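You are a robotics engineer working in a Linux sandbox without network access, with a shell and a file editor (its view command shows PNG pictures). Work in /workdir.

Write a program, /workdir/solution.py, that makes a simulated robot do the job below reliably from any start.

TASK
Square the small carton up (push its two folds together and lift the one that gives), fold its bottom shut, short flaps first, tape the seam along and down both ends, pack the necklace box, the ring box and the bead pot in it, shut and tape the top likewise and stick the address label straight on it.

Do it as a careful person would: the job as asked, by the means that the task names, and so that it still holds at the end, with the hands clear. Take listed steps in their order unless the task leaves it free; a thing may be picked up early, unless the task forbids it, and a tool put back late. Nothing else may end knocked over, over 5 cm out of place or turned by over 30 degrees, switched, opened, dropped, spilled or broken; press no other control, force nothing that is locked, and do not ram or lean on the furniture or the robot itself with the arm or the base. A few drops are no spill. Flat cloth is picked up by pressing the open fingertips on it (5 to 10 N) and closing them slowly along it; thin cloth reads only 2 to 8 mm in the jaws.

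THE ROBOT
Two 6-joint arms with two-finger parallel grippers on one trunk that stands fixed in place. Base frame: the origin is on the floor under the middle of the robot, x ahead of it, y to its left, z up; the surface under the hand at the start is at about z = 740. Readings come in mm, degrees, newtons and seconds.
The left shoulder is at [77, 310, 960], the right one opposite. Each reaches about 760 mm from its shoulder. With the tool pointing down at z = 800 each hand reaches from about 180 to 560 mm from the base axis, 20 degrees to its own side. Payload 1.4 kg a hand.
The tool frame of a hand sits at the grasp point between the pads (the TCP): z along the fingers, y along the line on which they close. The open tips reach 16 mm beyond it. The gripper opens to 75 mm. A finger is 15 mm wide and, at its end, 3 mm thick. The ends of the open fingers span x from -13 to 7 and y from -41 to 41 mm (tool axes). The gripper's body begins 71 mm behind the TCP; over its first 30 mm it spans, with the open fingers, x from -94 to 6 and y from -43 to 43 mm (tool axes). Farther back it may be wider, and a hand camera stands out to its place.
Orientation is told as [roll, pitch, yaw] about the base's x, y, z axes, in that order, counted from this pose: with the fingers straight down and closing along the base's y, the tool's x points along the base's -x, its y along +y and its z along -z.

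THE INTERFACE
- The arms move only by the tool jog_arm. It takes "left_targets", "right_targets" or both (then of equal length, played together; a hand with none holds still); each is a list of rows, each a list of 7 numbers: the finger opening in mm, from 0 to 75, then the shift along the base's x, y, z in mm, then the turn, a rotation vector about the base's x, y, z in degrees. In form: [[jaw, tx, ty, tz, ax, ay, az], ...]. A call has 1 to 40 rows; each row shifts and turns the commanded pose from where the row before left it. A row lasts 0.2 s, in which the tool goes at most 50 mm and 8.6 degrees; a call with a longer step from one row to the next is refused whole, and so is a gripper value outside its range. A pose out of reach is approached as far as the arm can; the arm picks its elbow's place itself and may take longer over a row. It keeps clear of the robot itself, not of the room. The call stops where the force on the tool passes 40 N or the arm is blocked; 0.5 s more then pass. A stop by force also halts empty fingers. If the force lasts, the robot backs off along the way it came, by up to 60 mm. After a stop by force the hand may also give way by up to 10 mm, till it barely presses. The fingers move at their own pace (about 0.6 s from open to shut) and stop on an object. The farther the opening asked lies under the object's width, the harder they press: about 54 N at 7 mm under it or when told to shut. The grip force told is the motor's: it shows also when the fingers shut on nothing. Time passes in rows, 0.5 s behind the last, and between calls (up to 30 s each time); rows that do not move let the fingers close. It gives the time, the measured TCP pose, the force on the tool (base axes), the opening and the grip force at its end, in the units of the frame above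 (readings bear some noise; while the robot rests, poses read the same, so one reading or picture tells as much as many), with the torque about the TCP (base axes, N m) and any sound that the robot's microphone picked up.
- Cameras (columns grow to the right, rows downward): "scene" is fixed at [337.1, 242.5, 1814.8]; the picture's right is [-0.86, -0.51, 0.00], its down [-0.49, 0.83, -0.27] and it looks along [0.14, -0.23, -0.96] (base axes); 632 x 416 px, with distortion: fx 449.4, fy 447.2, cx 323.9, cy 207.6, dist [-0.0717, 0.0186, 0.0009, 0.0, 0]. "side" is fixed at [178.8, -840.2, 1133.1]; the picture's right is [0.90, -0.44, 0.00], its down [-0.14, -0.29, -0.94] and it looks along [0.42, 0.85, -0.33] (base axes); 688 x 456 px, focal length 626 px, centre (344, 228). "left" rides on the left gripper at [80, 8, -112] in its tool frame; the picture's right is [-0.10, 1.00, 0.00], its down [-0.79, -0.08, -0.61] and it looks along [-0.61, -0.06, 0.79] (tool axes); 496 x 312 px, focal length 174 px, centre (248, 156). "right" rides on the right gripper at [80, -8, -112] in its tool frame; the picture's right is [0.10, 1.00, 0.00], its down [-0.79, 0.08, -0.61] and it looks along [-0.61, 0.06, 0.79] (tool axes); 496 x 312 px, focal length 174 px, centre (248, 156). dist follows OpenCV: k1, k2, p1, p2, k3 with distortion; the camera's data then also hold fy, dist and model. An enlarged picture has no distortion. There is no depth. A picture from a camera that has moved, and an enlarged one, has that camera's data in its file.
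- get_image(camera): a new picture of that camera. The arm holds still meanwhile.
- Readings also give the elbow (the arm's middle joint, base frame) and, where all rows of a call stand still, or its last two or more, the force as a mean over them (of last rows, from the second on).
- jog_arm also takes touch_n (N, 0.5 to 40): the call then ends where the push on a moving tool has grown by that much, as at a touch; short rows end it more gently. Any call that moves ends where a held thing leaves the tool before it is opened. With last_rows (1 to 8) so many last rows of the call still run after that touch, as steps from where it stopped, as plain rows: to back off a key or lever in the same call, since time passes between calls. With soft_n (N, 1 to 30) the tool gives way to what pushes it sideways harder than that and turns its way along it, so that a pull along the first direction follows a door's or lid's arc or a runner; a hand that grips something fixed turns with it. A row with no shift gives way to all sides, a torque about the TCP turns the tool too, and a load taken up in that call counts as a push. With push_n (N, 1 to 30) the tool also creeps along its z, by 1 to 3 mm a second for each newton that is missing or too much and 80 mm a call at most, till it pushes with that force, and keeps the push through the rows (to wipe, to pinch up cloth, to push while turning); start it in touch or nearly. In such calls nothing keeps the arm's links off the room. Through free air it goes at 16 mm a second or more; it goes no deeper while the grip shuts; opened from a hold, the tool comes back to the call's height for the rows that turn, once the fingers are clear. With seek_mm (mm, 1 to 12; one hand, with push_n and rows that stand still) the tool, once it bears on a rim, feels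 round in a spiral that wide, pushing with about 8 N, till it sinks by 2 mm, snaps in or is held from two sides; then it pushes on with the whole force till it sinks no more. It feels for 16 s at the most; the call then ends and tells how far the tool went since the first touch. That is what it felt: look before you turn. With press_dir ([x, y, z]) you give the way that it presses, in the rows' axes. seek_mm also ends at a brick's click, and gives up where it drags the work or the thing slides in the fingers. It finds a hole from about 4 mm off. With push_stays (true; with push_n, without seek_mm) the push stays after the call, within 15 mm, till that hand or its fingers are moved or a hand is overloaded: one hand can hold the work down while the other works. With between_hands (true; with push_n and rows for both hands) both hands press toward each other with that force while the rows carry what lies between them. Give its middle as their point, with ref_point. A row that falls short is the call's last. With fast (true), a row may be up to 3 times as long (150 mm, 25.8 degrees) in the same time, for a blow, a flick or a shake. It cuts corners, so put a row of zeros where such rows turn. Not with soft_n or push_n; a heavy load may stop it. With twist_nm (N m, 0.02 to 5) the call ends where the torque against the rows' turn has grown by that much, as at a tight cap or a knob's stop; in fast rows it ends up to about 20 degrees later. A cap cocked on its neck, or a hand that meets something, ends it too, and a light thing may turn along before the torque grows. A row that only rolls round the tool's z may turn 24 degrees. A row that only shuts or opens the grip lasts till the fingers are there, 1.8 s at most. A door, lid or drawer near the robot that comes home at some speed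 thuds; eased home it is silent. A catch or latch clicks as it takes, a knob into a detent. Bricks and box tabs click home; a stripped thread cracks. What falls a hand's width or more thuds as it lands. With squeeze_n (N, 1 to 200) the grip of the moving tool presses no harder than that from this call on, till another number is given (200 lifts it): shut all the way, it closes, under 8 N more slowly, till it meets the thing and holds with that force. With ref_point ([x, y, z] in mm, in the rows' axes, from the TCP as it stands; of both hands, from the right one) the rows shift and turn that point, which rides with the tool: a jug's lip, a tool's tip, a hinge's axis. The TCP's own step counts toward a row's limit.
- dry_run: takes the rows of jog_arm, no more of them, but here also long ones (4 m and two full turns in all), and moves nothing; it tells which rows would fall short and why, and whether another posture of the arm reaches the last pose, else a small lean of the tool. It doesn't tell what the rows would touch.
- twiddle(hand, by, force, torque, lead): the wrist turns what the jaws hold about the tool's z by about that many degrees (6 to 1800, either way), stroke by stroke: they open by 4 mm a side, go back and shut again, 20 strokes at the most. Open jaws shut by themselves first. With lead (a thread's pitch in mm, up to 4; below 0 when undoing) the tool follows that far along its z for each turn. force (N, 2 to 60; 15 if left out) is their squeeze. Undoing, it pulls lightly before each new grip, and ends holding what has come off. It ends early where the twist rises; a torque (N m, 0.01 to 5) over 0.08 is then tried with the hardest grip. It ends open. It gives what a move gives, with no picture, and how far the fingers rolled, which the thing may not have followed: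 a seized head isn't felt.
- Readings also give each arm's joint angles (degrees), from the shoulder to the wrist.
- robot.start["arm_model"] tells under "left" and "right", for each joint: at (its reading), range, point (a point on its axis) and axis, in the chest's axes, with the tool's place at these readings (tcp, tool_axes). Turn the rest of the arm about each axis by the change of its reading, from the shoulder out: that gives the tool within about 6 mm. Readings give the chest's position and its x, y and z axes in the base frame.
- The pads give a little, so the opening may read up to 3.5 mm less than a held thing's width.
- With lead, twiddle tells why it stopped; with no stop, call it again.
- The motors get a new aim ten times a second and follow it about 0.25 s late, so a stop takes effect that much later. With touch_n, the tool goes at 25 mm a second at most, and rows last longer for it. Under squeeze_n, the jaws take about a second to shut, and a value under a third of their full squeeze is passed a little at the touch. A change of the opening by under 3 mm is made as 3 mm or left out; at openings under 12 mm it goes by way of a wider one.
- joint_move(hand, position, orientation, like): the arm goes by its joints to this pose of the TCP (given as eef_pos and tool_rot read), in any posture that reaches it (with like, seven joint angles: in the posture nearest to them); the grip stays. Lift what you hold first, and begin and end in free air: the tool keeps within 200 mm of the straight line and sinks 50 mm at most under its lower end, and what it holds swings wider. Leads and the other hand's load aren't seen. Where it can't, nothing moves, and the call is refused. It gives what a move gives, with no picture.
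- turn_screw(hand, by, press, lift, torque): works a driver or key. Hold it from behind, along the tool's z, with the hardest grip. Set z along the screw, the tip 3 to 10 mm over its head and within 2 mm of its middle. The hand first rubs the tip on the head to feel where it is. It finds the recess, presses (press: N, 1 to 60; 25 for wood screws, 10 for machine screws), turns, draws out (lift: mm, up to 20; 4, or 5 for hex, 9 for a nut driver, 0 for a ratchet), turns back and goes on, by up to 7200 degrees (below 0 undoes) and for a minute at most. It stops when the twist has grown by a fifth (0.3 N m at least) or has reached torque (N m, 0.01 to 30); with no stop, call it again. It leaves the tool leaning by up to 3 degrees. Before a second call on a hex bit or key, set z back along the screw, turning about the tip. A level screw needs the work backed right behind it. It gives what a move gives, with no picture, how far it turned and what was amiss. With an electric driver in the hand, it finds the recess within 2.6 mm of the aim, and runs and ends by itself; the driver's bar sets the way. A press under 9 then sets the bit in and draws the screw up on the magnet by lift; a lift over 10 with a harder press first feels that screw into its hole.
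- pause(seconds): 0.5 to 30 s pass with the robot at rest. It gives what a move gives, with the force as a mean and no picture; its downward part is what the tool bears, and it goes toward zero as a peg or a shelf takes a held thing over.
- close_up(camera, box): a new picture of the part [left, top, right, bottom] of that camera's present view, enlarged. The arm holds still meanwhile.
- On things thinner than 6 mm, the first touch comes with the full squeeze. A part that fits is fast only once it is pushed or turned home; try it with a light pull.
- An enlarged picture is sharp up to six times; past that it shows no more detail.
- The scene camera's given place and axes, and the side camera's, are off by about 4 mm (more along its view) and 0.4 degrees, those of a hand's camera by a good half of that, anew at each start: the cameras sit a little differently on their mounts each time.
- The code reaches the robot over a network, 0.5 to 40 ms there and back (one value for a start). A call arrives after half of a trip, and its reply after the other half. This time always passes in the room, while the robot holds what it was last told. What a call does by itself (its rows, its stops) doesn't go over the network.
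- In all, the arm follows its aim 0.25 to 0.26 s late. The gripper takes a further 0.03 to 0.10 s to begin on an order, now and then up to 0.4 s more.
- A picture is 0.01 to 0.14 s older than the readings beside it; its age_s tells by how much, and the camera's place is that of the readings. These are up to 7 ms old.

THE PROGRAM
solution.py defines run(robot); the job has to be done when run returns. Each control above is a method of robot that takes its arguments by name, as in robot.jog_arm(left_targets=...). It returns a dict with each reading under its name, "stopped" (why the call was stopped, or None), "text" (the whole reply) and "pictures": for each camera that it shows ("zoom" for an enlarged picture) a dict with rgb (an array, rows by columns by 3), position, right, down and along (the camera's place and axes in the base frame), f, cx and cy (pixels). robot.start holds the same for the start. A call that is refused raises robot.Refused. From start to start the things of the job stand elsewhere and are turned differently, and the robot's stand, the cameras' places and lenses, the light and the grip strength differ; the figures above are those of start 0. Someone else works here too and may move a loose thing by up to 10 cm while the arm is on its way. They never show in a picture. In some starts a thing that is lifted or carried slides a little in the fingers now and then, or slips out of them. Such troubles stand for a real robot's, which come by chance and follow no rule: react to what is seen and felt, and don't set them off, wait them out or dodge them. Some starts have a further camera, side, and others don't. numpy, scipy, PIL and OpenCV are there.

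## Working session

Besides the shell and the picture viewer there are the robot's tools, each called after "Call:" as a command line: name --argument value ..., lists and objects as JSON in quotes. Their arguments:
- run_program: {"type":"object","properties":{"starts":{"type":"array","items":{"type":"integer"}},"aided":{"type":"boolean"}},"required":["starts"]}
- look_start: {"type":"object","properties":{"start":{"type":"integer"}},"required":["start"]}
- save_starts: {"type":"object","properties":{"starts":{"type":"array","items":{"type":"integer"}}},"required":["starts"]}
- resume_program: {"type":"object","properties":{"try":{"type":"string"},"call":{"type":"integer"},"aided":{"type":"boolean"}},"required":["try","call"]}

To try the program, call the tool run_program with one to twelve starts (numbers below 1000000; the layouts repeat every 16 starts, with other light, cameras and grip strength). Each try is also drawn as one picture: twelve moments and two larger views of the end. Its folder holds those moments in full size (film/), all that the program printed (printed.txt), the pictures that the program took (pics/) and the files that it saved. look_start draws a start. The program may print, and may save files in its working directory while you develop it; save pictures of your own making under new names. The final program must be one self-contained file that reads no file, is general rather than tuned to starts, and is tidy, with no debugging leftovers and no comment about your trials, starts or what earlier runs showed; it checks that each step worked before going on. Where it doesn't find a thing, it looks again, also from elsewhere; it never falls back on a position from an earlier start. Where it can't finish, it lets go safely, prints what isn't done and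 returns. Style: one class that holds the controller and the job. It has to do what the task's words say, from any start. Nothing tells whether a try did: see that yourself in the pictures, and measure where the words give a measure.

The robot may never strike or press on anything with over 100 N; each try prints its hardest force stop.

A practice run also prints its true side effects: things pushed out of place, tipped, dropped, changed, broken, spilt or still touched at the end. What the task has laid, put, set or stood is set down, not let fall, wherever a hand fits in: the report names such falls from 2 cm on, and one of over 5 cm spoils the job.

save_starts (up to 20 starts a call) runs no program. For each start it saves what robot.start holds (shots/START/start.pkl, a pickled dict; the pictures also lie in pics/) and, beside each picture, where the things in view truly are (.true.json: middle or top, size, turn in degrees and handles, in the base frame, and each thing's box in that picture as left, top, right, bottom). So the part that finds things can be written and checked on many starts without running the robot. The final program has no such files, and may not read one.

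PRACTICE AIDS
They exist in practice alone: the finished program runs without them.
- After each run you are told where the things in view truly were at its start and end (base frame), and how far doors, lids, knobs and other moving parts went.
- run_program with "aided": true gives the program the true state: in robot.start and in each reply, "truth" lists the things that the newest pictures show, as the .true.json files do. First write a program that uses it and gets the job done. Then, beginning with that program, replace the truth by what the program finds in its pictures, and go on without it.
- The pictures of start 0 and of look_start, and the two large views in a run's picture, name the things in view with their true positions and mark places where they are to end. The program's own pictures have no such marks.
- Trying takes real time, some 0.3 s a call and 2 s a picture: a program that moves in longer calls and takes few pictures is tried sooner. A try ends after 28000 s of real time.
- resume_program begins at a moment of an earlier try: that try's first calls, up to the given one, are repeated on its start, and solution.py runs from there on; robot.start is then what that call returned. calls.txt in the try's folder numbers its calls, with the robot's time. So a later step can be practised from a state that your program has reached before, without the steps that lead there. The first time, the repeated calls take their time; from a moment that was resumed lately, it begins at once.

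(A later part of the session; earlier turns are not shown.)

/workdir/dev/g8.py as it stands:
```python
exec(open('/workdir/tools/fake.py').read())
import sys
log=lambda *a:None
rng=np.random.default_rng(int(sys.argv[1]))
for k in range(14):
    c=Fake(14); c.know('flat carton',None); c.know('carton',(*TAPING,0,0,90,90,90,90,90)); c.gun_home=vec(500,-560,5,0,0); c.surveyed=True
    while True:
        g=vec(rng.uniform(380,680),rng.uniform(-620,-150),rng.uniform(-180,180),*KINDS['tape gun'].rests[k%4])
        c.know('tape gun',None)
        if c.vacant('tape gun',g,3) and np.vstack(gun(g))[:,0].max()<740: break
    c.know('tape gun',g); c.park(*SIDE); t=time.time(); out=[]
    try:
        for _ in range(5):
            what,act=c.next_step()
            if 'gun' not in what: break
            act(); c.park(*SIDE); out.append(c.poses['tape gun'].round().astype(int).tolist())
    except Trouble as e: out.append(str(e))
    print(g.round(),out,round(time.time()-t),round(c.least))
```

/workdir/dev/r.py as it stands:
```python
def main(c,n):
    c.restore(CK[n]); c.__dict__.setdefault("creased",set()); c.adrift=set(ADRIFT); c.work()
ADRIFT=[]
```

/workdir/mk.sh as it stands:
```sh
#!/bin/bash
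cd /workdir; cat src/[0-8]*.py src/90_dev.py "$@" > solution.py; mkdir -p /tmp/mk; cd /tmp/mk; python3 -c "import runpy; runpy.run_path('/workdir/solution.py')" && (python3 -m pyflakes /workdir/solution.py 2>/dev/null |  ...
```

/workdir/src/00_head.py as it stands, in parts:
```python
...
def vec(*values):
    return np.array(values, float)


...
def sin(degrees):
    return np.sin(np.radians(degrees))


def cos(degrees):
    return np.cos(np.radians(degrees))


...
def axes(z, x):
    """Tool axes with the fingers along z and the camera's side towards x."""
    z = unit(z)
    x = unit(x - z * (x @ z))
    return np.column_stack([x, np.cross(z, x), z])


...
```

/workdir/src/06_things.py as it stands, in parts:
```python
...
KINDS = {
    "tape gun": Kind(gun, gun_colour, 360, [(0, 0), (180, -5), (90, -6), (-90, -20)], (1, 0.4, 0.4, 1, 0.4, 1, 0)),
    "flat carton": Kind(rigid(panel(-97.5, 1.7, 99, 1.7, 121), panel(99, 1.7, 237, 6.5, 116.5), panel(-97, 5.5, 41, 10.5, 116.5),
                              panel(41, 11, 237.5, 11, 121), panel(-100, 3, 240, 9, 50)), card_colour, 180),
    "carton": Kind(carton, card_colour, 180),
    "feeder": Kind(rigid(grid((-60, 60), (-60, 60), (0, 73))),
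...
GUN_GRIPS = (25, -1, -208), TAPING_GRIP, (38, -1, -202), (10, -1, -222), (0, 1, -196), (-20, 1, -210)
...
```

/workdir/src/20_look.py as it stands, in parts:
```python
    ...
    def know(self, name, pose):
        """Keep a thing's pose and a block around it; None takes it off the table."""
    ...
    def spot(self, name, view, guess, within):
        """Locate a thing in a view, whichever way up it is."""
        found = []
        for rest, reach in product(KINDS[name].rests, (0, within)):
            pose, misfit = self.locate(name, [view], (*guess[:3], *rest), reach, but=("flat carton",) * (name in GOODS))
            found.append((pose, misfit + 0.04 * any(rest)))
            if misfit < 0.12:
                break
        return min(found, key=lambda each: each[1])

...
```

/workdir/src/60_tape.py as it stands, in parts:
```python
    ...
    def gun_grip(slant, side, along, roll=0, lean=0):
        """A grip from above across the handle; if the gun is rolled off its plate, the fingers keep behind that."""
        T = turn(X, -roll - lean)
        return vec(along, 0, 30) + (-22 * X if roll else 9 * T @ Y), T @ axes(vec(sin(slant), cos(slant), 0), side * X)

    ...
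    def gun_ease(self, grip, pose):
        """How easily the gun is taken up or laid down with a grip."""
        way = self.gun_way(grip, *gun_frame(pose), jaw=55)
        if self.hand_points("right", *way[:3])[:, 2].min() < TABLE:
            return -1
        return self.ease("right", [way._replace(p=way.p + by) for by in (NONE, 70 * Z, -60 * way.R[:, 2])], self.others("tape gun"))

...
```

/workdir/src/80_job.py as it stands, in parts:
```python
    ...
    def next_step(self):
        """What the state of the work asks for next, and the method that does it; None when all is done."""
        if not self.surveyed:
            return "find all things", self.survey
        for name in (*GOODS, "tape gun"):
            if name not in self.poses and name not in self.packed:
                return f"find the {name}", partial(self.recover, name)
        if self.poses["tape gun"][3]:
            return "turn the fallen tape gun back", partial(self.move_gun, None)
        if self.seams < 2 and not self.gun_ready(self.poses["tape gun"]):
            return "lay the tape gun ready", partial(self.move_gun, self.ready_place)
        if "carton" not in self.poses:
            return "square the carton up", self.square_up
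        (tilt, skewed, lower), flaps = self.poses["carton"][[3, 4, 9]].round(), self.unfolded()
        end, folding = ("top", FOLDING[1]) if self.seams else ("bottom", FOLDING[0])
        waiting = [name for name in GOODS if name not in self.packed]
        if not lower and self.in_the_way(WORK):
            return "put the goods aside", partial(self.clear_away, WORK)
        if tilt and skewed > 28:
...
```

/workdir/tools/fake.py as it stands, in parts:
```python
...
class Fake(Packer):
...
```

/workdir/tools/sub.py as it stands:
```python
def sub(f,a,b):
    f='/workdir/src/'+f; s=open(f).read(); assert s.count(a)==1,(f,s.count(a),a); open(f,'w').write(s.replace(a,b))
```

```bash
cd /workdir && cat > /tmp/e6.py <<'EOF'
exec(open('/workdir/tools/sub.py').read())
sub('80_job.py','partial(self.move_gun, None)','partial(self.move_gun, self.ready_place)')
sub('20_look.py','''        for rest, reach in product(KINDS[name].rests, (0, within)):''','''        for rest, reach in product(sorted(KINDS[name].rests, key=lambda rest: rest != tuple(guess[3:])), (0, within)):''')
EOF
python3 /tmp/e6.py; cat > dev/g9.py <<'EOF'
exec(open('/workdir/tools/fake.py').read())
c=Fake(14); c.know('flat carton',None); c.know('tape gun',None)
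for g in ((458,-480),(560,-450),(600,-250),(680,-300)):
  print(g, 'yaw',list(range(-180,180,20)))
  for st in GUN_GRIPS:
    print(st,[round(max(c.gun_ease(c.gun_grip(*st,0,l),vec(*g,yaw,0,0)) for l in (0,))) for yaw in range(-180,180,20)],[round(max(c.gun_ease(c.gun_grip(*st,0,l),vec(*g,yaw,0,0)) for l in (15,-15,30,-30))) for yaw in range(-180,180,20)])
EOF
python3 dev/g9.py; (python3 dev/g8.py 1 > /tmp/o1 & python3 dev/g8.py 2 > /tmp/o2; wait) 2>&1 | tail; cat /tmp/o1 /tmp/o2
```

```text
(458, -480) yaw [-180, -160, -140, -120, -100, -80, -60, -40, -20, 0, 20, 40, 60, 80, 100, 120, 140, 160]
(25, -1, -208) [-47, -31, -15, 4, 26, 41, 45, 36, 26, 26, 32, 31, 17, -2, -19, -34, -49, -61] [-1, -1, -1, -1, -1, -1, -1, -1, -1, -1, -1, -1, -1, -1, -1, -1, -1, -1]
(17, 1, -192) [-13, -12, 1, 22, 33, 10, -16, -44, -52, -25, -1, 21, 20, -4, -10, -12, -13, -14] [-1, -1, -1, -1, -1, -1, -1, -1, -1, -1, -1, -1, -1, -1, -1, -1, -1, -1]
(38, -1, -202) [-50, -37, -24, -5, 18, 43, 41, 31, 19, 19, 25, 32, 9, -19, -26, -39, -51, -61] [-1, -1, -1, -1, -1, -1, -1, -1, -1, -1, -1, -1, -1, -1, -1, -1, -1, -1]
(10, -1, -222) [-44, -26, -8, 12, 33, 37, 40, 41, 36, 36, 33, 28, 23, 5, -13, -30, -46, -61] [-1, -1, -1, -1, -1, -1, -1, -1, -1, -1, -1, -1, -1, -1, -1, -1, -1, -1]
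(0, 1, -196) [1, 12, 20, 28, 27, 4, -20, -45, -53, -28, -5, 16, 23, 15, 5, -6, -6, -6] [-1, -1, -1, -1, -1, -1, -1, -1, -1, -1, -1, -1, -1, -1, -1, -1, -1, -1]
(-20, 1, -210) [24, 26, 29, 31, 17, -6, -28, -49, -55, -35, -14, 6, 23, 21, 20, 20, 20, 22] [-1, -1, -1, -1, -1, -1, -1, -1, -1, -1, -1, -1, -1, -1, -1, -1, -1, -1]
(560, -450) yaw [-180, -160, -140, -120, -100, -80, -60, -40, -20, 0, 20, 40, 60, 80, 100, 120, 140, 160]
(25, -1, -208) [-51, -36, -19, -11, 11, 23, 31, 35, 35, 33, 27, 17, -6, -7, -14, -28, -43, -58] [-1, -1, -1, -1, -1, -1, -1, -1, -1, -1, -1, -1, -1, -1, -1, -1, -1, -1]
(17, 1, -192) [-13, -11, -9, -6, 10, 16, -9, -34, -61, -37, -13, 10, -6, -6, -7, -10, -12, -13] [-1, -1, -1, -1, -1, -1, -1, -1, -1, -1, -1, -1, -1, -1, -1, -1, -1, -1]
(38, -1, -202) [-53, -41, -26, -18, 6, 26, 36, 42, 43, 40, 33, 22, -6, -13, -22, -33, -46, -59] [-1, -1, -1, -1, -1, -1, -1, -1, -1, -1, -1, -1, -1, -1, -1, -1, -1, -1]
(10, -1, -222) [-50, -32, -14, -6, 12, 20, 24, 26, 26, 23, 18, 10, -6, -6, -6, -23, -40, -57] [-1, -1, -1, -1, -1, -1, -1, -1, -1, -1, -1, -1, -1, -1, -1, -1, -1, -1]
(0, 1, -196) [-6, -6, -6, -6, 12, 11, -12, -36, -61, -39, -16, 6, -6, -6, -6, -6, -6, -6] [-1, -1, -1, -1, -1, -1, -1, -1, -1, -1, -1, -1, -1, -1, -1, -1, -1, -1]
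(-20, 1, -210) [-6, -6, 2, 8, 12, 2, -20, -41, -61, -43, -23, -10, -6, -6, -6, -6, -6, -6] [-1, -1, -1, -1, -1, -1, -1, -1, -1, -1, -1, -1, -1, -1, -1, -1, -1, -1]
(600, -250) yaw [-180, -160, -140, -120, -100, -80, -60, -40, -20, 0, 20, 40, 60, 80, 100, 120, 140, 160]
(25, -1, -208) [-56, -53, -37, -21, -11, -6, 18, 26, 31, 32, 29, 23, 12, -6, -6, -13, -26, -41] [-1, -1, -1, -1, -1, -1, -1, -1, -1, -1, -1, -1, -1, -1, -1, -1, -1, -1]
(17, 1, -192) [-12, -12, -11, -9, -6, -6, 17, -7, -32, -58, -40, -16, 7, -6, -6, -6, -9, -11] [-1, -1, -1, -1, -1, -1, -1, -1, -1, -1, -1, -1, -1, -1, -1, -1, -1, -1]
(38, -1, -202) [-57, -54, -42, -27, -18, -7, 21, 32, 38, 40, 37, 31, 18, -6, -11, -21, -32, -45] [-1, -1, -1, -1, -1, -1, -1, -1, -1, -1, -1, -1, -1, -1, -1, -1, -1, -1]
(10, -1, -222) [-55, -51, -34, -15, -6, 1, 13, 19, 22, 22, 19, 13, 0, -6, -6, -6, -21, -38] [-1, -1, -1, -1, -1, -1, -1, -1, -1, -1, -1, -1, -1, -1, -1, -1, -1, -1]
(0, 1, -196) [-6, -6, -6, -6, -6, 0, 13, -10, -34, -58, -41, -18, 3, -6, -6, -6, -6, -6] [-1, -1, -1, -1, -1, -1, -1, -1, -1, -1, -1, -1, -1, -1, -1, -1, -1, -1]
(-20, 1, -210) [-6, -6, -6, -6, -6, 2, 2, -18, -39, -59, -45, -25, -11, -6, -6, -6, -6, -6] [-1, -1, -1, -1, -1, -1, -1, -1, -1, -1, -1, -1, -1, -1, -1, -1, -1, -1]
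(680, -300) yaw [-180, -160, -140, -120, -100, -80, -60, -40, -20, 0, 20, 40, 60, 80, 100, 120, 140, 160]
(25, -1, -208) [-60, -48, -32, -15, -7, -6, -6, 7, 14, 14, 7, -6, -6, -6, -6, -13, -29, -45] [-1, -1, -1, -1, -1, -1, -1, -1, -1, -1, -1, -1, -1, -1, -1, -1, -1, -1]
(17, 1, -192) [-12, -11, -10, -7, -6, -6, -6, -15, -40, -59, -35, -12, -6, -6, -6, -6, -9, -11] [-1, -1, -1, -1, -1, -1, -1, -1, -1, -1, -1, -1, -1, -1, -1, -1, -1, -1]
(38, -1, -202) [-61, -51, -37, -23, -13, -6, -6, 19, 26, 26, 21, 8, -6, -6, -12, -21, -35, -48] [-1, -1, -1, -1, -1, -1, -1, -1, -1, -1, -1, -1, -1, -1, -1, -1, -1, -1]
(10, -1, -222) [-60, -46, -28, -9, -6, -6, -6, -6, -6, -6, -6, -6, -6, -6, -6, -7, -25, -43] [-1, -1, -1, -1, -1, -1, -1, -1, -1, -1, -1, -1, -1, -1, -1, -1, -1, -1]
(0, 1, -196) [-6, -6, -6, -6, -6, -6, -6, -17, -41, -60, -36, -14, -6, -6, -6, -6, -6, -6] [-1, -1, -1, -1, -1, -1, -1, -1, -1, -1, -1, -1, -1, -1, -1, -1, -1, -1]
(-20, 1, -210) [-6, -6, -6, -6, -6, -6, -9, -23, -44, -60, -40, -20, -8, -6, -6, -6, -6, -6] [-1, -1, -1, -1, -1, -1, -1, -1, -1, -1, -1, -1, -1, -1, -1, -1, -1, -1]
[ 516. -557.  -35.    0.    0.] [[500, -560, 30, 0, 0]] 0 6
[ 441. -497.   90.  180.   -5.] [[430, -540, 170, -90, -20], 'the tape gun is out of reach'] 1 6
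[ 464. -392.  173.   90.   -6.] [[430, -480, 153, 0, 0], [500, -560, 30, 0, 0]] 1 6
[ 463. -544.  169.  -90.  -20.] ['the tape gun is out of reach'] 0 6
[ 535. -566.   44.    0.    0.] ['the tape gun is out of reach'] 0 6
[ 613. -332.  150.  180.   -5.] ['the tape gun is out of reach'] 0 6
[ 399. -319.  127.   90.   -6.] [[430, -480, 127, 0, 0], [500, -560, 30, 0, 0]] 1 6
[ 558. -498.  122.  -90.  -20.] ['the tape gun is out of reach'] 0 6
[ 533. -380.   91.    0.    0.] [[500, -560, -110, 0, 0]] 0 6
[ 616. -530.  109.  180.   -5.] ['the tape gun is out of reach'] 0 6
[ 437. -582.  128.   90.   -6.] ['the tape gun is out of reach'] 0 6
[ 462. -617.   52.  -90.  -20.] [[490, -600, -48, 0, 0], [500, -560, 30, 0, 0]] 1 6
[ 629. -591.  117.    0.    0.] ['the tape gun is out of reach'] 0 6
[ 429. -444.  -66.  180.   -5.] [[550, -600, -166, -90, -20], 'the tape gun is out of reach'] 2 6
[ 458. -480.  113.    0.    0.] [[500, -560, -110, 0, 0]] 0 6
[ 436. -594.  -81.  180.   -5.] [[550, -600, -161, -90, -20], 'the tape gun is out of reach'] 1 6
[ 577. -356. -126.   90.   -6.] ['the tape gun is out of reach'] 0 6
[ 510. -305.  -28.  -90.  -20.] [[490, -480, -28, 0, 0], [500, -560, 30, 0, 0]] 1 6
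[ 497. -532.  -55.    0.    0.] [[500, -560, 30, 0, 0]] 0 6
[ 588. -570. -142.  180.   -5.] ['the tape gun is out of reach'] 0 6
[ 629. -386.   69.   90.   -6.] ['the tape gun is out of reach'] 0 6
[ 410. -602.   73.  -90.  -20.] [[430, -600, 153, 0, 0], [500, -560, -110, 0, 0]] 1 6
[ 610. -429. -109.    0.    0.] ['the tape gun is out of reach'] 0 6
[ 432. -535.   37.  180.   -5.] [[430, -600, 157, -90, -20], 'the tape gun is out of reach'] 1 6
[ 414. -611.  120.   90.   -6.] ['the tape gun is out of reach'] 0 6
[ 566. -383.  157.  -90.  -20.] ['the tape gun is out of reach'] 0 6
[ 587. -359. -165.    0.    0.] ['the tape gun is out of reach'] 0 6
[ 537. -617. -127.  180.   -5.] ['the tape gun is out of reach'] 0 6
```

```bash
cd /workdir && cat > /tmp/e7.py <<'EOF'
exec(open('/workdir/tools/sub.py').read())
sub('60_tape.py','''        return vec(along, 0, 30) + (-22 * X if roll else 9 * T @ Y), T @ axes(vec(sin(slant), cos(slant), 0), side * X)''','''        return (vec(along - 22 * bool(roll), 0, 30) + T @ Y * (9 * (not roll) - 0.45 * abs(lean)),
                T @ axes(vec(sin(slant), cos(slant), 0), side * X))''')
EOF
python3 /tmp/e7.py; cat > dev/a.py <<'EOF'
CK={'82':'137_82_167','83':'137_83_229','86':'137_86_202'}
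STOP[0]='roll the'
EOF
./mk.sh dev/r.py dev/a.py; grep STEP runs/137_start8[236]/log.txt | grep -E "#(167|229|202) "
```

```text
built
runs/137_start82/log.txt:STEP #167 360s tape the bottom
runs/137_start83/log.txt:STEP #229 503s tape the bottom
runs/137_start86/log.txt:STEP #202 455s tape the bottom
```

Call:
resume_program --try "137_start82" --call 167

```text
start 82: the program ran to its end; ended at 551 s after 96 calls; force stops 0; side effects: none; picture: runs/141_start82/film.png
truly, at the start (base frame, mm): necklace box middle [497.0, 101.0, 753.0], turned 110.0 degrees; small carton inside top [394.0, -122.0, 813.0], turned -90.0 degrees; ring box middle [560.0, 265.0, 758.0], turned 19.0 degrees; bead pot middle [370.0, 194.0, 767.0], turned -110.0 degrees; address label middle [660.0, 131.0, 815.0], turned -120.0 degrees; small carton left bottom flap middle [356.0, -91.0, 748.0], turned to 0.0 degrees (shut 90.0, open 0.0); small carton front bottom flap middle [352.0, -122.0, 742.0], turned to 0.0 degrees (shut 90.0, open 0.0); small carton back bottom flap middle [351.0, -261.0, 751.0], turned to 0.0 degrees (shut 90.0, open 0.0); small carton left wall middle [439.0, -92.0, 748.0], turned to 2.0 degrees (shut 90.0, open 0.0); small carton right bottom flap middle [355.0, -292.0, 744.0], turned to -0.0 degrees (shut 90.0, open 0.0); small carton back wall middle [437.0, -262.0, 751.0], turned to 178.0 degrees (shut 90.0, open 0.0); small carton right wall middle [437.0, -293.0, 744.0], turned to 2.0 degrees (shut 90.0, open 0.0); small carton left top flap middle [521.0, -93.0, 748.0], turned to 0.0 degrees (shut 90.0, open 0.0); small carton front top flap middle [525.0, -123.0, 742.0], turned to 0.0 degrees (shut 90.0, open 0.0);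 small carton back top flap middle [524.0, -263.0, 751.0], turned to 0.0 degrees (shut 90.0, open 0.0); small carton right top flap middle [519.0, -293.0, 744.0], turned to -0.0 degrees (shut 90.0, open 0.0)
truly, at the end (base frame, mm): small carton middle [427.0, -180.0, 861.0], turned -35.0 degrees; necklace box middle [501.0, 146.0, 753.0], turned 155.0 degrees; small carton inside top [469.0, -121.0, 906.0], turned -35.0 degrees; ring box middle [560.0, 265.0, 758.0], turned 19.0 degrees; bead pot middle [370.0, 194.0, 767.0], turned -110.0 degrees; address label middle [660.0, 131.0, 815.0], turned -120.0 degrees; red tape gun middle [566.0, -566.0, 769.0], turned 29.0 degrees; small carton front bottom flap middle [444.0, -157.0, 934.0], turned to 52.7 degrees (shut 90.0, open 0.0)
truly, parts that move: small carton left bottom flap turns from 90 (shut) to 0 (open) degrees: 0 at the start, 0 to 136.3 on the way, 87 at the end; small carton front bottom flap turns from 90 (shut) to 0 (open) degrees: 0 at the start, -1.2 to 90.3 on the way, 52.7 at the end; small carton back bottom flap turns from 90 (shut) to 0 (open) degrees: 0 at the start, -22.3 to 90.3 on the way, 52.5 at the end; small carton left wall turns from 90 (shut) to 0 (open) degrees: 2 at the start, 2 to 135 on the way, 89.9 at the end; small carton right bottom flap turns from 90 (shut) to 0 (open) degrees: -0 at the start, -0 to 130.3 on the way, 87 at the end; small carton back wall turns from 90 (shut) to 0 (open) degrees: 178 at the start, 45 to 178 on the way, 90.1 at the end; small carton right wall turns from 90 (shut) to 0 (open) degrees: 2 at the start, 2 to 135 on the way, 89.9 at the end; small carton left top flap turns from 90 (shut) to 0 (open) degrees: 0 at the start, 0 to 0 on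 the way, 0 at the end
trouble: the tape doesn't cover the seam and both ends
trouble: the right arm can't reach its goal
trouble: the right arm can't reach its goal
trouble: the right arm can't reach its goal
trouble: the right arm can't reach its goal
Not done: slide the carton to where it can tape the bottom, and all that follows it.
```

Call:
resume_program --try "137_start83" --call 229

```text
start 83: the program ran to its end; ended at 736 s after 123 calls; force stops 0; side effects: none; picture: runs/142_start83/film.png
truly, at the start (base frame, mm): small carton middle [449.0, -176.0, 742.0], turned 13.0 degrees; necklace box middle [453.0, 86.0, 753.0], turned -86.0 degrees; small carton inside top [459.0, -220.0, 813.0], turned 13.0 degrees; ring box middle [375.0, 43.0, 758.0], turned -52.0 degrees; bead pot middle [376.0, 126.0, 767.0], turned 144.0 degrees; address label middle [629.0, 96.0, 815.0], turned -112.0 degrees; small carton left wall middle [420.0, -183.0, 748.0], turned to 2.0 degrees (shut 90.0, open 0.0); small carton left bottom flap middle [438.0, -263.0, 748.0], turned to 0.0 degrees (shut 90.0, open 0.0); small carton left top flap middle [401.0, -103.0, 748.0], turned to 0.0 degrees (shut 90.0, open 0.0); small carton front bottom flap middle [468.0, -260.0, 742.0], turned to 0.0 degrees (shut 90.0, open 0.0); small carton front top flap middle [429.0, -92.0, 742.0], turned to 0.0 degrees (shut 90.0, open 0.0); small carton back wall middle [585.0, -145.0, 751.0], turned to 178.0 degrees (shut 90.0, open 0.0); small carton back bottom flap middle [605.0, -229.0, 751.0], turned to 0.0 degrees (shut 90.0, open 0.0); small carton back top flap middle [566.0, -61.0, 751.0], turned to 0.0 degrees (shut 90.0, open 0.0); small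 carton right bottom flap middle [633.0, -218.0, 744.0], turned to -0.0 degrees (shut 90.0, open 0.0); small carton right top flap middle [596.0, -58.0, 744.0], turned to -0.0 degrees (shut 90.0, open 0.0)
truly, at the end (base frame, mm): small carton middle [354.0, -134.0, 861.0], turned -40.0 degrees; necklace box middle [465.0, 182.0, 753.0], turned -87.0 degrees; small carton inside top [400.0, -79.0, 906.0], turned -40.0 degrees; ring box middle [367.0, 222.0, 758.0], turned -8.0 degrees; bead pot middle [376.0, 126.0, 767.0], turned 144.0 degrees; address label middle [629.0, 96.0, 815.0], turned -112.0 degrees
truly, parts that move: small carton left wall turns from 90 (shut) to 0 (open) degrees: 2 at the start, 2 to 135 on the way, 89.7 at the end; small carton left bottom flap turns from 90 (shut) to 0 (open) degrees: 0 at the start, 0 to 136.6 on the way, 90 at the end; small carton left top flap turns from 90 (shut) to 0 (open) degrees: 0 at the start, 0 to 0.4 on the way, 0.4 at the end; small carton front bottom flap turns from 90 (shut) to 0 (open) degrees: 0 at the start, 0 to 90.3 on the way, 90.3 at the end; small carton front top flap turns from 90 (shut) to 0 (open) degrees: 0 at the start, -0.2 to 2.2 on the way, 1.1 at the end; small carton back wall turns from 90 (shut) to 0 (open) degrees: 178 at the start, 45 to 178 on the way, 90.3 at the end; small carton back bottom flap turns from 90 (shut) to 0 (open) degrees: 0 at the start, -18.8 to 90.3 on the way, 90.3 at the end; small carton back top flap turns from 90 (shut) to 0 (open) degrees: 0 at the start, 0 to 1.7 on the way, 0.4 at the end
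trouble: the tape doesn't cover the seam and both ends
trouble: an arm was stopped (stopped in row 3 (right hand): the held thing left the tool; the commanded pose is now the measured one)
trouble: the tape gun is out of reach
trouble: the tape gun is out of reach
trouble: the tape gun is out of reach
trouble: the tape gun is out of reach
Not done: lay the tape gun ready, and all that follows it.
```

Call:
resume_program --try "137_start86" --call 202

```text
start 86: the program ran to its end; ended at 592 s after 64 calls; force stops 0; side effects: none; picture: runs/143_start86/film.png
truly, at the start (base frame, mm): small carton middle [381.0, -57.0, 742.0], turned -58.0 degrees; necklace box middle [415.0, 233.0, 753.0], turned 32.0 degrees; small carton inside top [343.0, -80.0, 813.0], turned -58.0 degrees; ring box middle [595.0, 11.0, 758.0], turned -173.0 degrees; bead pot middle [393.0, 112.0, 767.0], turned 92.0 degrees; address label middle [535.0, 241.0, 815.0], turned -88.0 degrees; small carton left bottom flap middle [295.0, -74.0, 748.0], turned to 0.0 degrees (shut 90.0, open 0.0); small carton front bottom flap middle [307.0, -102.0, 742.0], turned to 0.0 degrees (shut 90.0, open 0.0); small carton left wall middle [365.0, -31.0, 748.0], turned to 2.0 degrees (shut 90.0, open 0.0); small carton back bottom flap middle [380.0, -221.0, 751.0], turned to 0.0 degrees (shut 90.0, open 0.0); small carton back wall middle [454.0, -176.0, 751.0], turned to 178.0 degrees (shut 90.0, open 0.0); small carton right bottom flap middle [400.0, -245.0, 744.0], turned to -0.0 degrees (shut 90.0, open 0.0); small carton left top flap middle [435.0, 12.0, 748.0], turned to 0.0 degrees (shut 90.0, open 0.0); small carton front top flap middle [454.0, -11.0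, 742.0], turned to 0.0 degrees (shut 90.0, open 0.0); small carton right wall middle [470.0, -202.0, 744.0], turned to 2.0 degrees (shut 90.0, open 0.0); small carton back top flap middle [528.0, -131.0, 751.0], turned to 0.0 degrees (shut 90.0, open 0.0)
truly, at the end (base frame, mm): small carton middle [394.0, -170.0, 861.0], turned -38.0 degrees; necklace box middle [415.0, 233.0, 753.0], turned 32.0 degrees; small carton inside top [438.0, -114.0, 906.0], turned -38.0 degrees; ring box middle [540.0, 114.0, 758.0], turned -173.0 degrees; bead pot middle [346.0, 118.0, 767.0], turned 93.0 degrees; address label middle [535.0, 241.0, 815.0], turned -88.0 degrees; red tape gun middle [454.0, -567.0, 769.0], turned 22.0 degrees; small carton front bottom flap middle [416.0, -142.0, 912.0], turned to 90.3 degrees (shut 90.0, open 0.0)
truly, parts that move: small carton left bottom flap turns from 90 (shut) to 0 (open) degrees: 0 at the start, 0 to 135.9 on the way, 90 at the end; small carton front bottom flap turns from 90 (shut) to 0 (open) degrees: 0 at the start, -0.9 to 90.3 on the way, 90.3 at the end; small carton left wall turns from 90 (shut) to 0 (open) degrees: 2 at the start, 2 to 135 on the way, 89.3 at the end; small carton back bottom flap turns from 90 (shut) to 0 (open) degrees: 0 at the start, -22 to 90.3 on the way, 90.3 at the end; small carton back wall turns from 90 (shut) to 0 (open) degrees: 178 at the start, 45 to 178 on the way, 90.7 at the end; small carton right bottom flap turns from 90 (shut) to 0 (open) degrees: -0 at the start, -0 to 134.4 on the way, 90 at the end; small carton left top flap turns from 90 (shut) to 0 (open) degrees: 0 at the start, 0 to 0 on the way, 0 at the end; small carton front top flap turns from 90 (shut) to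 0 (open) degrees: 0 at the start, 0 to 1.6 on the way, 1.3 at the end
```

```bash
cd /workdir; ls runs | tail -4; for r in 141 142 143; do cat runs/${r}_start*/log.txt | cut -c1-170 | grep -v "^confirm" | head -70; done
```

```text
140_start89
141_start82
142_start83
143_start86
STEP #167 360s tape the bottom
seen tape gun [ 550.6 -572.1   30.8    0.     0. ] 0.03
seen tape gun [ 550.6 -571.8   30.9    0.     0. ] 0.02
      t#185 [135. -46.  92.] -0.2 [135.1   0.4 -48.2] F [-0.5 -0.6 -1.3]
      t#186 [122. -46.  92.] -0.2 [127.    0.2 -47.4] F [-2.4  0.6 -0.2]
      t#187 [115.5 -46.   92. ] -0.1 [126.   -0.4 -46.8] F [-2.  -0.7 -1.4]
      t#188 [115.5 -46.   92.   -5. ] 0.4 [120.   -1.2 -47. ] F [-5.1 -0.2 -0.4]
      t#189 [115.5 -18.   90.   -5.   -1. ] 1.2 [119.1  -2.  -19.5] F [-5.9  0.5 -0.2]
      t#190 [119.1 -11.   88.   -3.5  -1. ] 0.9 [121.1   0.9 -11.3] F [-3.2  0.5  0.3]
      t#191 [119.1  -5.   88.   -3.   -1. ] 0.3 [121.8   1.3  -4.2] F [-2.4 -0.  -0.3]
      t#192 [119.1   0.   88.   -2.5  -1. ] -0.3 [121.9   1.5   0.6] F [-1.9 -1.6 -1.4]
      t#193 [119.1   4.   88.   -2.5  -1. ] -1.3 [121.4   2.6   4.4] F [-2.   0.5  0.1]
      t#194 [119.1   8.   88.   -2.5  -1. ] -2.6 [117.7   3.3  10.5] F [-1.9 -1.1 -1.9]
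      t#195 [119.1  12.   88.   -2.5  -1. ] -4.0 [105.6   3.5  18.2] F [-0.8 -0.7 -0.9]
      t#196 [119.1  16.   88.   -2.5  -1. ] -2.8 [86.8 -3.1 18.2] F [-0.3  0.2  0.8]
      t#197 [86.8 12.  88.  -1.   4. ] -0.5 [73.2  1.2 17.1] F [-1.5  0.  -5.3]
      t#198 [60. 12. 88. -1.  8.] -1.4 [56.9  2.3 16. ] F [-2.3 -1.  -9.1]
      t#201 [30. 12. 79. -1.  9.] -2.4 [27.9  2.6 15.8] F [ -1.3   0.4 -10.1]
      t#202 [ 0. 12. 70. -1.  9.] -4.0 [-3.2  3.9 16.4] F [-0.8 -0.3 -9.8]
      t#203 [-30.  12.  59.  -1.   9.] -0.9 [-19.3  -7.6  16.8] F [-1.9  0.1 -9.6]
      t#204 [-55.  12.  50.  -1.   9.] -0.3 [-53.3  -1.4  16.5] F [-0.7  0.1 -9.4]
      t#205 [-74.  12.  36.  -1.   7.] -2.3 [-80.9   4.8  15.9] F [-0.9  0.6 -9.2]
      t#206 [-82.  12.  36.  -1.   6.] -3.9 [-87.9   4.   16.5] F [-1.6 -1.2 -6.7]
      t#207 [-87.  12.  36.  -1.   6.] -4.9 [-92.1   2.7  16.4] F [-1.6  1.  -6. ]
      t#208 [-92.   12.   36.   -1.    4.5] -5.7 [-97.5   1.8  17. ] F [-0.6 -0.1 -4.7]
      t#209 [-97.   12.   36.   -1.    4.5] -4.2 [-116.4   -3.6   -8.1] F [ 1.4 -1.5 -0.9]
      t#210 [-115.5  -12.    36.     1.5    1. ] 1.5 [-116.    -3.9  -16.3] F [ 0.4  0.1 -2.3]
      t#211 [-115.5  -14.    36.     6.5    1. ] 3.8 [-108.3   -5.6  -14.9] F [ 4.8  0.2 -1.8]
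      t#212 [-115.5  -29.    38.     6.5    1. ] 4.8 [-108.4   -2.4  -24.8] F [ 4.6 -0.  -1.8]
      t#213 [-115.5  -44.    42.     6.5    1. ] 5.6 [-107.3   -2.   -42.7] F [ 5.5 -0.4 -1. ]
      t#214 [-115.5  -44.    55.     5.     1. ] 6.0 [-107.5   -1.1  -45.3] F [ 4.4 -0.6 -0.5]
      t#215 [-115.5  -44.    55. ] 4.2 [-117.4    4.6  -46.5] F [-0.5 -0.1 -0.9]
      t#216 [-145.  -44.   55.] 1.8 [-148.4    5.9  -43.5] F [-1.1  1.9  0.4]
   m#226 0.08 [ 469 -129  -34    0   -1   90   90   90   90    0]  wall None bot None None None None top None None None None
tape [  2   3   4   5   6   6   6   6   6 -25 -23 -21 -21 -21 -21 -21  -6   6   5   6   6   6   6   4   0]
tape [ 1 -1 -1 -1 -1 -1 -1 -1]
tape [0 0 0 1 1 0 0 0]
TROUBLE #233 the tape doesn't cover the seam and both ends ['tape:1754']
   m#238 0.08 [ 469 -129  -34    0   -2   90   90   90   90    0]  wall None bot None None None None top None None None None
moved tape gun [ 567.2 -570.4   30.7    0.     0. ] 0.12
STEP #239 508s slide the carton to where it can tape the bottom
TROUBLE #239 the right arm can't reach its goal ['slide:1477', 'carry:1468', 'approach:724', 'travel:711', 'path:673']
   m#244 0.08 [ 469 -129  -34    0   -1   90   90   90   90    0]  wall None bot None None None None top None None None None
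STEP #245 519s slide the carton to where it can tape the bottom
TROUBLE #245 the right arm can't reach its goal ['slide:1477', 'carry:1468', 'approach:724', 'travel:711', 'path:673']
   m#250 0.08 [ 469 -129  -34    0    0   90   90   90   90    0]  wall None bot None None None None top None None None None
STEP #251 529s slide the carton to where it can tape the bottom
TROUBLE #251 the right arm can't reach its goal ['slide:1477', 'carry:1468', 'approach:724', 'travel:711', 'path:673']
   m#256 0.07 [ 469 -129  -34    0   -1   90   90   90   90    0]  wall None bot None None None None top None None None None
STEP #257 540s slide the carton to where it can tape the bottom
TROUBLE #257 the right arm can't reach its goal ['slide:1477', 'carry:1468', 'approach:724', 'travel:711', 'path:673']
   m#262 0.08 [ 469 -128  -34    0   -1   90   90   90   90    0]  wall None bot None None None None top None None None None
STEP #263 551s slide the carton to where it can tape the bottom
END cpu 19.15
STEP #229 503s tape the bottom
seen tape gun [ 496.1 -565.5   30.7    0.     0. ] 0.02
seen tape gun [ 494.9 -566.7   30.6    0.     0. ] 0.02
      t#246 [135. -46.  92.] -0.0 [133.8   0.1 -47.1] F [-1.3 -0.2 -1.3]
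      t#247 [122. -46.  92.] -0.1 [121.1   0.2 -46. ] F [-1.3 -1.2 -1.3]
      t#248 [115.5 -46.   92. ] -0.1 [118.8   0.1 -46.7] F [-0.8 -0.7 -1.1]
   !#249 heard: rip
      t#249 [115.5 -46.   92.   -5. ] -0.4 [113.6   0.6 -45.1] F [-4.8 -0.2 -0.2]
   !#250 heard: rip
      t#250 [115.5 -18.   90.   -5.   -1. ] -0.9 [113.3   1.3 -16.9] F [-5.9 -0.4  0.3]
   !#251 heard: rip
      t#251 [113.3 -11.   88.   -3.5  -1. ] -1.6 [114.9   1.9  -8. ] F [-0.3  1.1  1.7]
      t#252 [113.3  -5.   88.   -3.   -1. ] -2.1 [114.9   1.   -0.1] F [-2.1 -0.3  0.8]
      t#253 [113.3   0.   88.   -2.5  -1. ] -3.3 [109.2   3.    9.1] F [-2.3  0.2 -2.3]
      t#254 [113.3   4.   88.   -2.5  -1. ] -4.5 [104.6   3.1  13.2] F [-0.9  0.5 -2.1]
      t#255 [113.3   8.   88.   -2.5  -1. ] -4.4 [89.3 -0.2 15.8] F [-1.  -0.2 -2. ]
   !#256 heard: rip
      t#256 [89.3 12.  88.  -1.   4. ] -0.2 [77.1  0.5 14.7] F [-1.   0.9 -6.1]
   !#257 heard: rip
      t#257 [60. 12. 88. -1.  8.] 0.0 [58.5 -0.5 13.8] F [-1.6  0.1 -9.1]
   !#260 heard: rip, rip
      t#260 [30. 12. 79. -1.  9.] -0.2 [28.1  0.5 13.7] F [ -1.8  -0.8 -10.3]
      t#261 [ 0. 12. 70. -1.  9.] -0.5 [ 2.1  0.8 14.2] F [ -2.7   0.5 -10. ]
      t#262 [-30.  12.  59.  -1.   9.] -1.1 [-33.5   1.6  14.6] F [ -1.5  -0.8 -10.1]
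   !#263 heard: snap, rip
      t#263 [-55.  12.  50.  -1.   9.] -1.5 [-57.3   0.9  14.6] F [ -1.5  -0.3 -10.5]
   !#264 heard: rip
      t#264 [-74.  12.  36.  -1.   7.] -2.1 [-76.5   1.5  14.2] F [-0.5 -1.2 -9.1]
      t#265 [-82.  12.  36.  -1.   6.] -2.7 [-83.5   1.5  14.1] F [-0.9  0.1 -6.5]
   !#266 heard: rip
      t#266 [-87.  12.  36.  -1.   6.] -3.3 [-89.3   1.5  14.5] F [-1.1  0.2 -5.8]
      t#267 [-92.  12.  36.  -1.   6.] -3.9 [-95.8   1.6  14.5] F [-0.4  1.3 -6.4]
      t#268 [-97.   12.   36.   -1.    4.5] -4.8 [-100.6    2.3   14.5] F [-1.   1.2 -4.9]
      t#269 [-102.    12.    36.    -1.     4.5] -4.2 [-119.9   -1.6   -9. ] F [ 1.2 -2.  -1. ]
      t#270 [-115.5  -12.    36.     1.5    1. ] 0.3 [-116.1   -0.8  -13.1] F [-0.7 -0.1 -0.9]
   !#271 heard: rip
      t#271 [-115.5  -14.    36.     6.5    1. ] 1.3 [-112.2   -2.5  -11.3] F [ 4.7 -0.2 -1.1]
   !#272 heard: rip
      t#272 [-115.5  -29.    38.     6.5    1. ] 1.3 [-112.1   -0.1  -22.8] F [ 5.3  0.4 -2.8]
      t#273 [-115.5  -44.    42.     6.5    1. ] 1.1 [-111.5    0.5  -39.6] F [ 5.6 -1.  -1.5]
   !#274 heard: rip, snap
      t#274 [-115.5  -44.    55.     5.     1. ] 0.6 [-113.9    1.2  -42.2] F [6.2 0.5 0.1]
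      t#275 [-115.5  -44.    55. ] -1.1 [-118.8    4.4  -41.8] F [ 0.3  0.4 -0.9]
      t#276 [-145.  -44.   55.] -2.0 [-144.7    2.3  -39.9] F [-0.4  0.3 -0.3]
   m#286 0.03 [ 441 -110  -37    0    1   90   90   90   90    0]  wall None bot None None None None top None None None None
tape [10 11  9 10 10 11 10 10  0  1  1  0  0  0  4 13 14 14 15 15 15 16 17 16 16]
tape [27 25 22 21 27 25 20 21]
tape [14 14 14 14 14 13 13 13]
TROUBLE #293 the tape doesn't cover the seam and both ends ['tape:1754']
   m#298 0.03 [ 440 -111  -36    0    1   90   90   90   90    0]  wall None bot None None None None top None None None None
STEP #299 651s tape the bottom
seen tape gun [ 503.4 -570.2   32.9    0.     0. ] 0.02
seen tape gun [ 503.2 -570.3   33.1    0.     0. ] 0.02
seen tape gun [ 503.2 -570.4   33.     0.     0. ] 0.02
   !#315 heard: thud
   !#315 stopped in row 3 (right hand): the held thing left the tool; the commanded pose is now the measured one
TROUBLE #315 an arm was stopped (stopped in row 3 (right hand): the held thing left the tool; the commanded pose is now the measured one) ['tape:1734', 'tape_seam:1694', 
   m#324 0.03 [399 -82 -40   0   1  90  90  90  90   0]  wall None bot None None None None top None None None None
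STEP #325 702s find the tape gun
   m#327 0.03 [399 -82 -40   0   0  90  90  90  90   0]  wall None bot None None None None top None None None None
STEP #328 702s lay the tape gun ready
TROUBLE #328 the tape gun is out of reach ['move_gun:1654', 'lift_gun:1605', 'pick:1028', 'way:1602', 'plan:1652']
   m#333 0.03 [400 -82 -40   0   0  90  90  90  90   0]  wall None bot None None None None top None None None None
STEP #334 712s lay the tape gun ready
TROUBLE #334 the tape gun is out of reach ['move_gun:1654', 'lift_gun:1605', 'pick:1028', 'way:1602', 'plan:1652']
   m#339 0.03 [399 -83 -40   0  -1  90  90  90  90   0]  wall None bot None None None None top None None None None
STEP #340 720s lay the tape gun ready
TROUBLE #340 the tape gun is out of reach ['move_gun:1654', 'lift_gun:1605', 'pick:1028', 'way:1602', 'plan:1652']
   m#345 0.02 [399 -83 -40   0   0  90  90  90  90   0]  wall None bot None None None None top None None None None
STEP #346 728s lay the tape gun ready
STEP #202 455s tape the bottom
seen tape gun [ 446.  -558.3   20.3    0.     0. ] 0.03
seen tape gun [ 446.1 -558.2   20.2    0.     0. ] 0.03
      t#219 [135. -46.  92.] -0.2 [138.9   0.5 -43.3] F [-0.7 -0.3 -0.3]
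      t#220 [122. -46.  92.] -0.6 [125.8   0.9 -44.7] F [-0.8 -0.3  0. ]
      t#221 [115.5 -46.   92. ] -1.5 [122.    2.4 -43.8] F [-1.5 -0.9  0. ]
   !#222 heard: rip
      t#222 [115.5 -46.   92.   -5. ] -2.6 [117.3   2.8 -43.3] F [-5.9 -0.3 -0.5]
   !#223 heard: rip
      t#223 [115.5 -18.   90.   -5.   -1. ] -3.6 [117.2   2.4 -13.7] F [-5.3 -0.3  0.2]
      t#224 [117.2 -11.   88.   -3.5  -1. ] -4.7 [118.4   2.7  -3.6] F [-3.4 -0.8  0. ]
      t#225 [117.2  -5.   88.   -3.   -1. ] -5.7 [116.1   2.6   4.4] F [-2.7 -0.3 -2. ]
      t#226 [117.2   0.   88.   -2.5  -1. ] -6.1 [108.3   1.   11.2] F [-1.4  0.5 -1.6]
      t#227 [117.2   4.   88.   -2.5  -1. ] -5.8 [97.1 -0.8 14. ] F [ 0.   0.1 -0.6]
   !#228 heard: rip
      t#228 [97.1 12.  88.  -1.   4. ] 0.1 [86.9 -0.2 12.5] F [-0.9  0.5 -5.8]
   !#229 heard: rip
      t#229 [60. 12. 88. -1.  8.] 0.7 [54.  -1.5 11.6] F [-1.7 -0.7 -7.7]
   !#231 heard: rip
   !#232 heard: rip
      t#232 [30. 12. 79. -1.  9.] 1.0 [22.3 -0.7 12. ] F [ -1.9  -1.  -10.2]
   !#233 heard: rip, rip
      t#233 [ 0. 12. 70. -1.  9.] 0.3 [-5.7  1.8 12.3] F [-1.1 -0.5 -9.4]
   !#234 heard: rip, rip
      t#234 [-30.  12.  59.  -1.   9.] -0.7 [-34.5   2.4  12.3] F [-1.  -0.7 -8.2]
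   !#235 heard: rip
      t#235 [-55.  12.  50.  -1.   9.] -1.3 [-60.6   1.4  12.5] F [-1.  -0.4 -9.8]
   !#236 heard: rip
      t#236 [-74.  12.  36.  -1.   7.] -2.0 [-79.1   1.6  12.9] F [ 0.1  0.3 -7.8]
   !#237 heard: rip
      t#237 [-82.  12.  36.  -1.   6.] -2.7 [-85.6   1.9  13.5] F [-1.2  0.2 -5.6]
      t#238 [-87.  12.  36.  -1.   6.] -3.3 [-90.6   1.4  13.4] F [-1.7  1.  -5.8]
      t#239 [-92.  12.  36.  -1.   6.] -3.7 [-96.2   1.1  13.6] F [-0.4 -0.6 -5. ]
      t#240 [-97.   12.   36.   -1.    4.5] -4.5 [-116.5    2.    -0.6] F [ 0.   0.  -1.5]
      t#241 [-115.5  -12.    36.     1.5    1. ] 1.1 [-114.    -2.8  -13.9] F [ 0.4  0.  -2.1]
   !#242 heard: rip
      t#242 [-115.5  -14.    36.     6.5    1. ] 2.7 [-110.4   -4.   -13.9] F [ 4.5 -0.4 -1.8]
   !#243 heard: rip
      t#243 [-115.5  -29.    38.     6.5    1. ] 3.7 [-110.2   -2.5  -24. ] F [ 5.8 -0.6 -1.9]
      t#244 [-115.5  -44.    42.     6.5    1. ] 3.8 [-109.8   -0.2  -42.4] F [ 5.5  0.  -0.6]
   !#245 heard: rip, snap
      t#245 [-115.5  -44.    55.     5.     1. ] 3.7 [-111.6    0.3  -43.4] F [5.2 0.3 0.4]
      t#246 [-115.5  -44.    55. ] 1.3 [-116.8    5.9  -41.3] F [ 0.2  0.8 -0.3]
      t#247 [-145.  -44.   55.] 0.3 [-143.5    2.7  -40.7] F [-0.5 -0.2 -0.5]
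   m#257 0.03 [ 438 -113  -39    0    1   90   90   90   90    0]  wall None bot None None None None top None None None None
tape [18 17 17 17 17 18 19 19 19 19 19 19 19 19 19 19 20 20 20 19 19 19 19 20 19]
tape [23 23 23 23 23 22 23 23]
tape [16 17 16 15 14 15 15 15]
   m#265 0.03 [ 438 -112  -39    0    0   90   90   90   90    0]  wall None bot None None None None top None None None None
STEP #266 592s slide the carton to where it can roll the carton over
END cpu 4.92
```

```bash
cd /workdir; ls; wc -l src/*.py; ls runs | tail -20
```

```text
__pycache__
ck
dev
last.sh
lg.sh
log.txt
mk.sh
old
pics
pics.sh
res.sh
runs
shots
solution.py
src
src_137
start0
tools
view
   216 src/00_head.py
   104 src/05_sight.py
   166 src/06_things.py
   248 src/10_motion.py
   273 src/20_look.py
   118 src/30_goods.py
   144 src/40_square.py
   217 src/50_carton.py
    79 src/55_pack.py
   190 src/60_tape.py
   114 src/70_label.py
   112 src/80_job.py
   117 src/90_dev.py
  2098 total
135_start78
136_start78
137_start79
137_start80
137_start81
137_start82
137_start83
137_start84
137_start85
137_start86
137_start87
137_start88
137_start89
137_start90
138_start86
139_start82
140_start89
141_start82
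142_start83
143_start86
```

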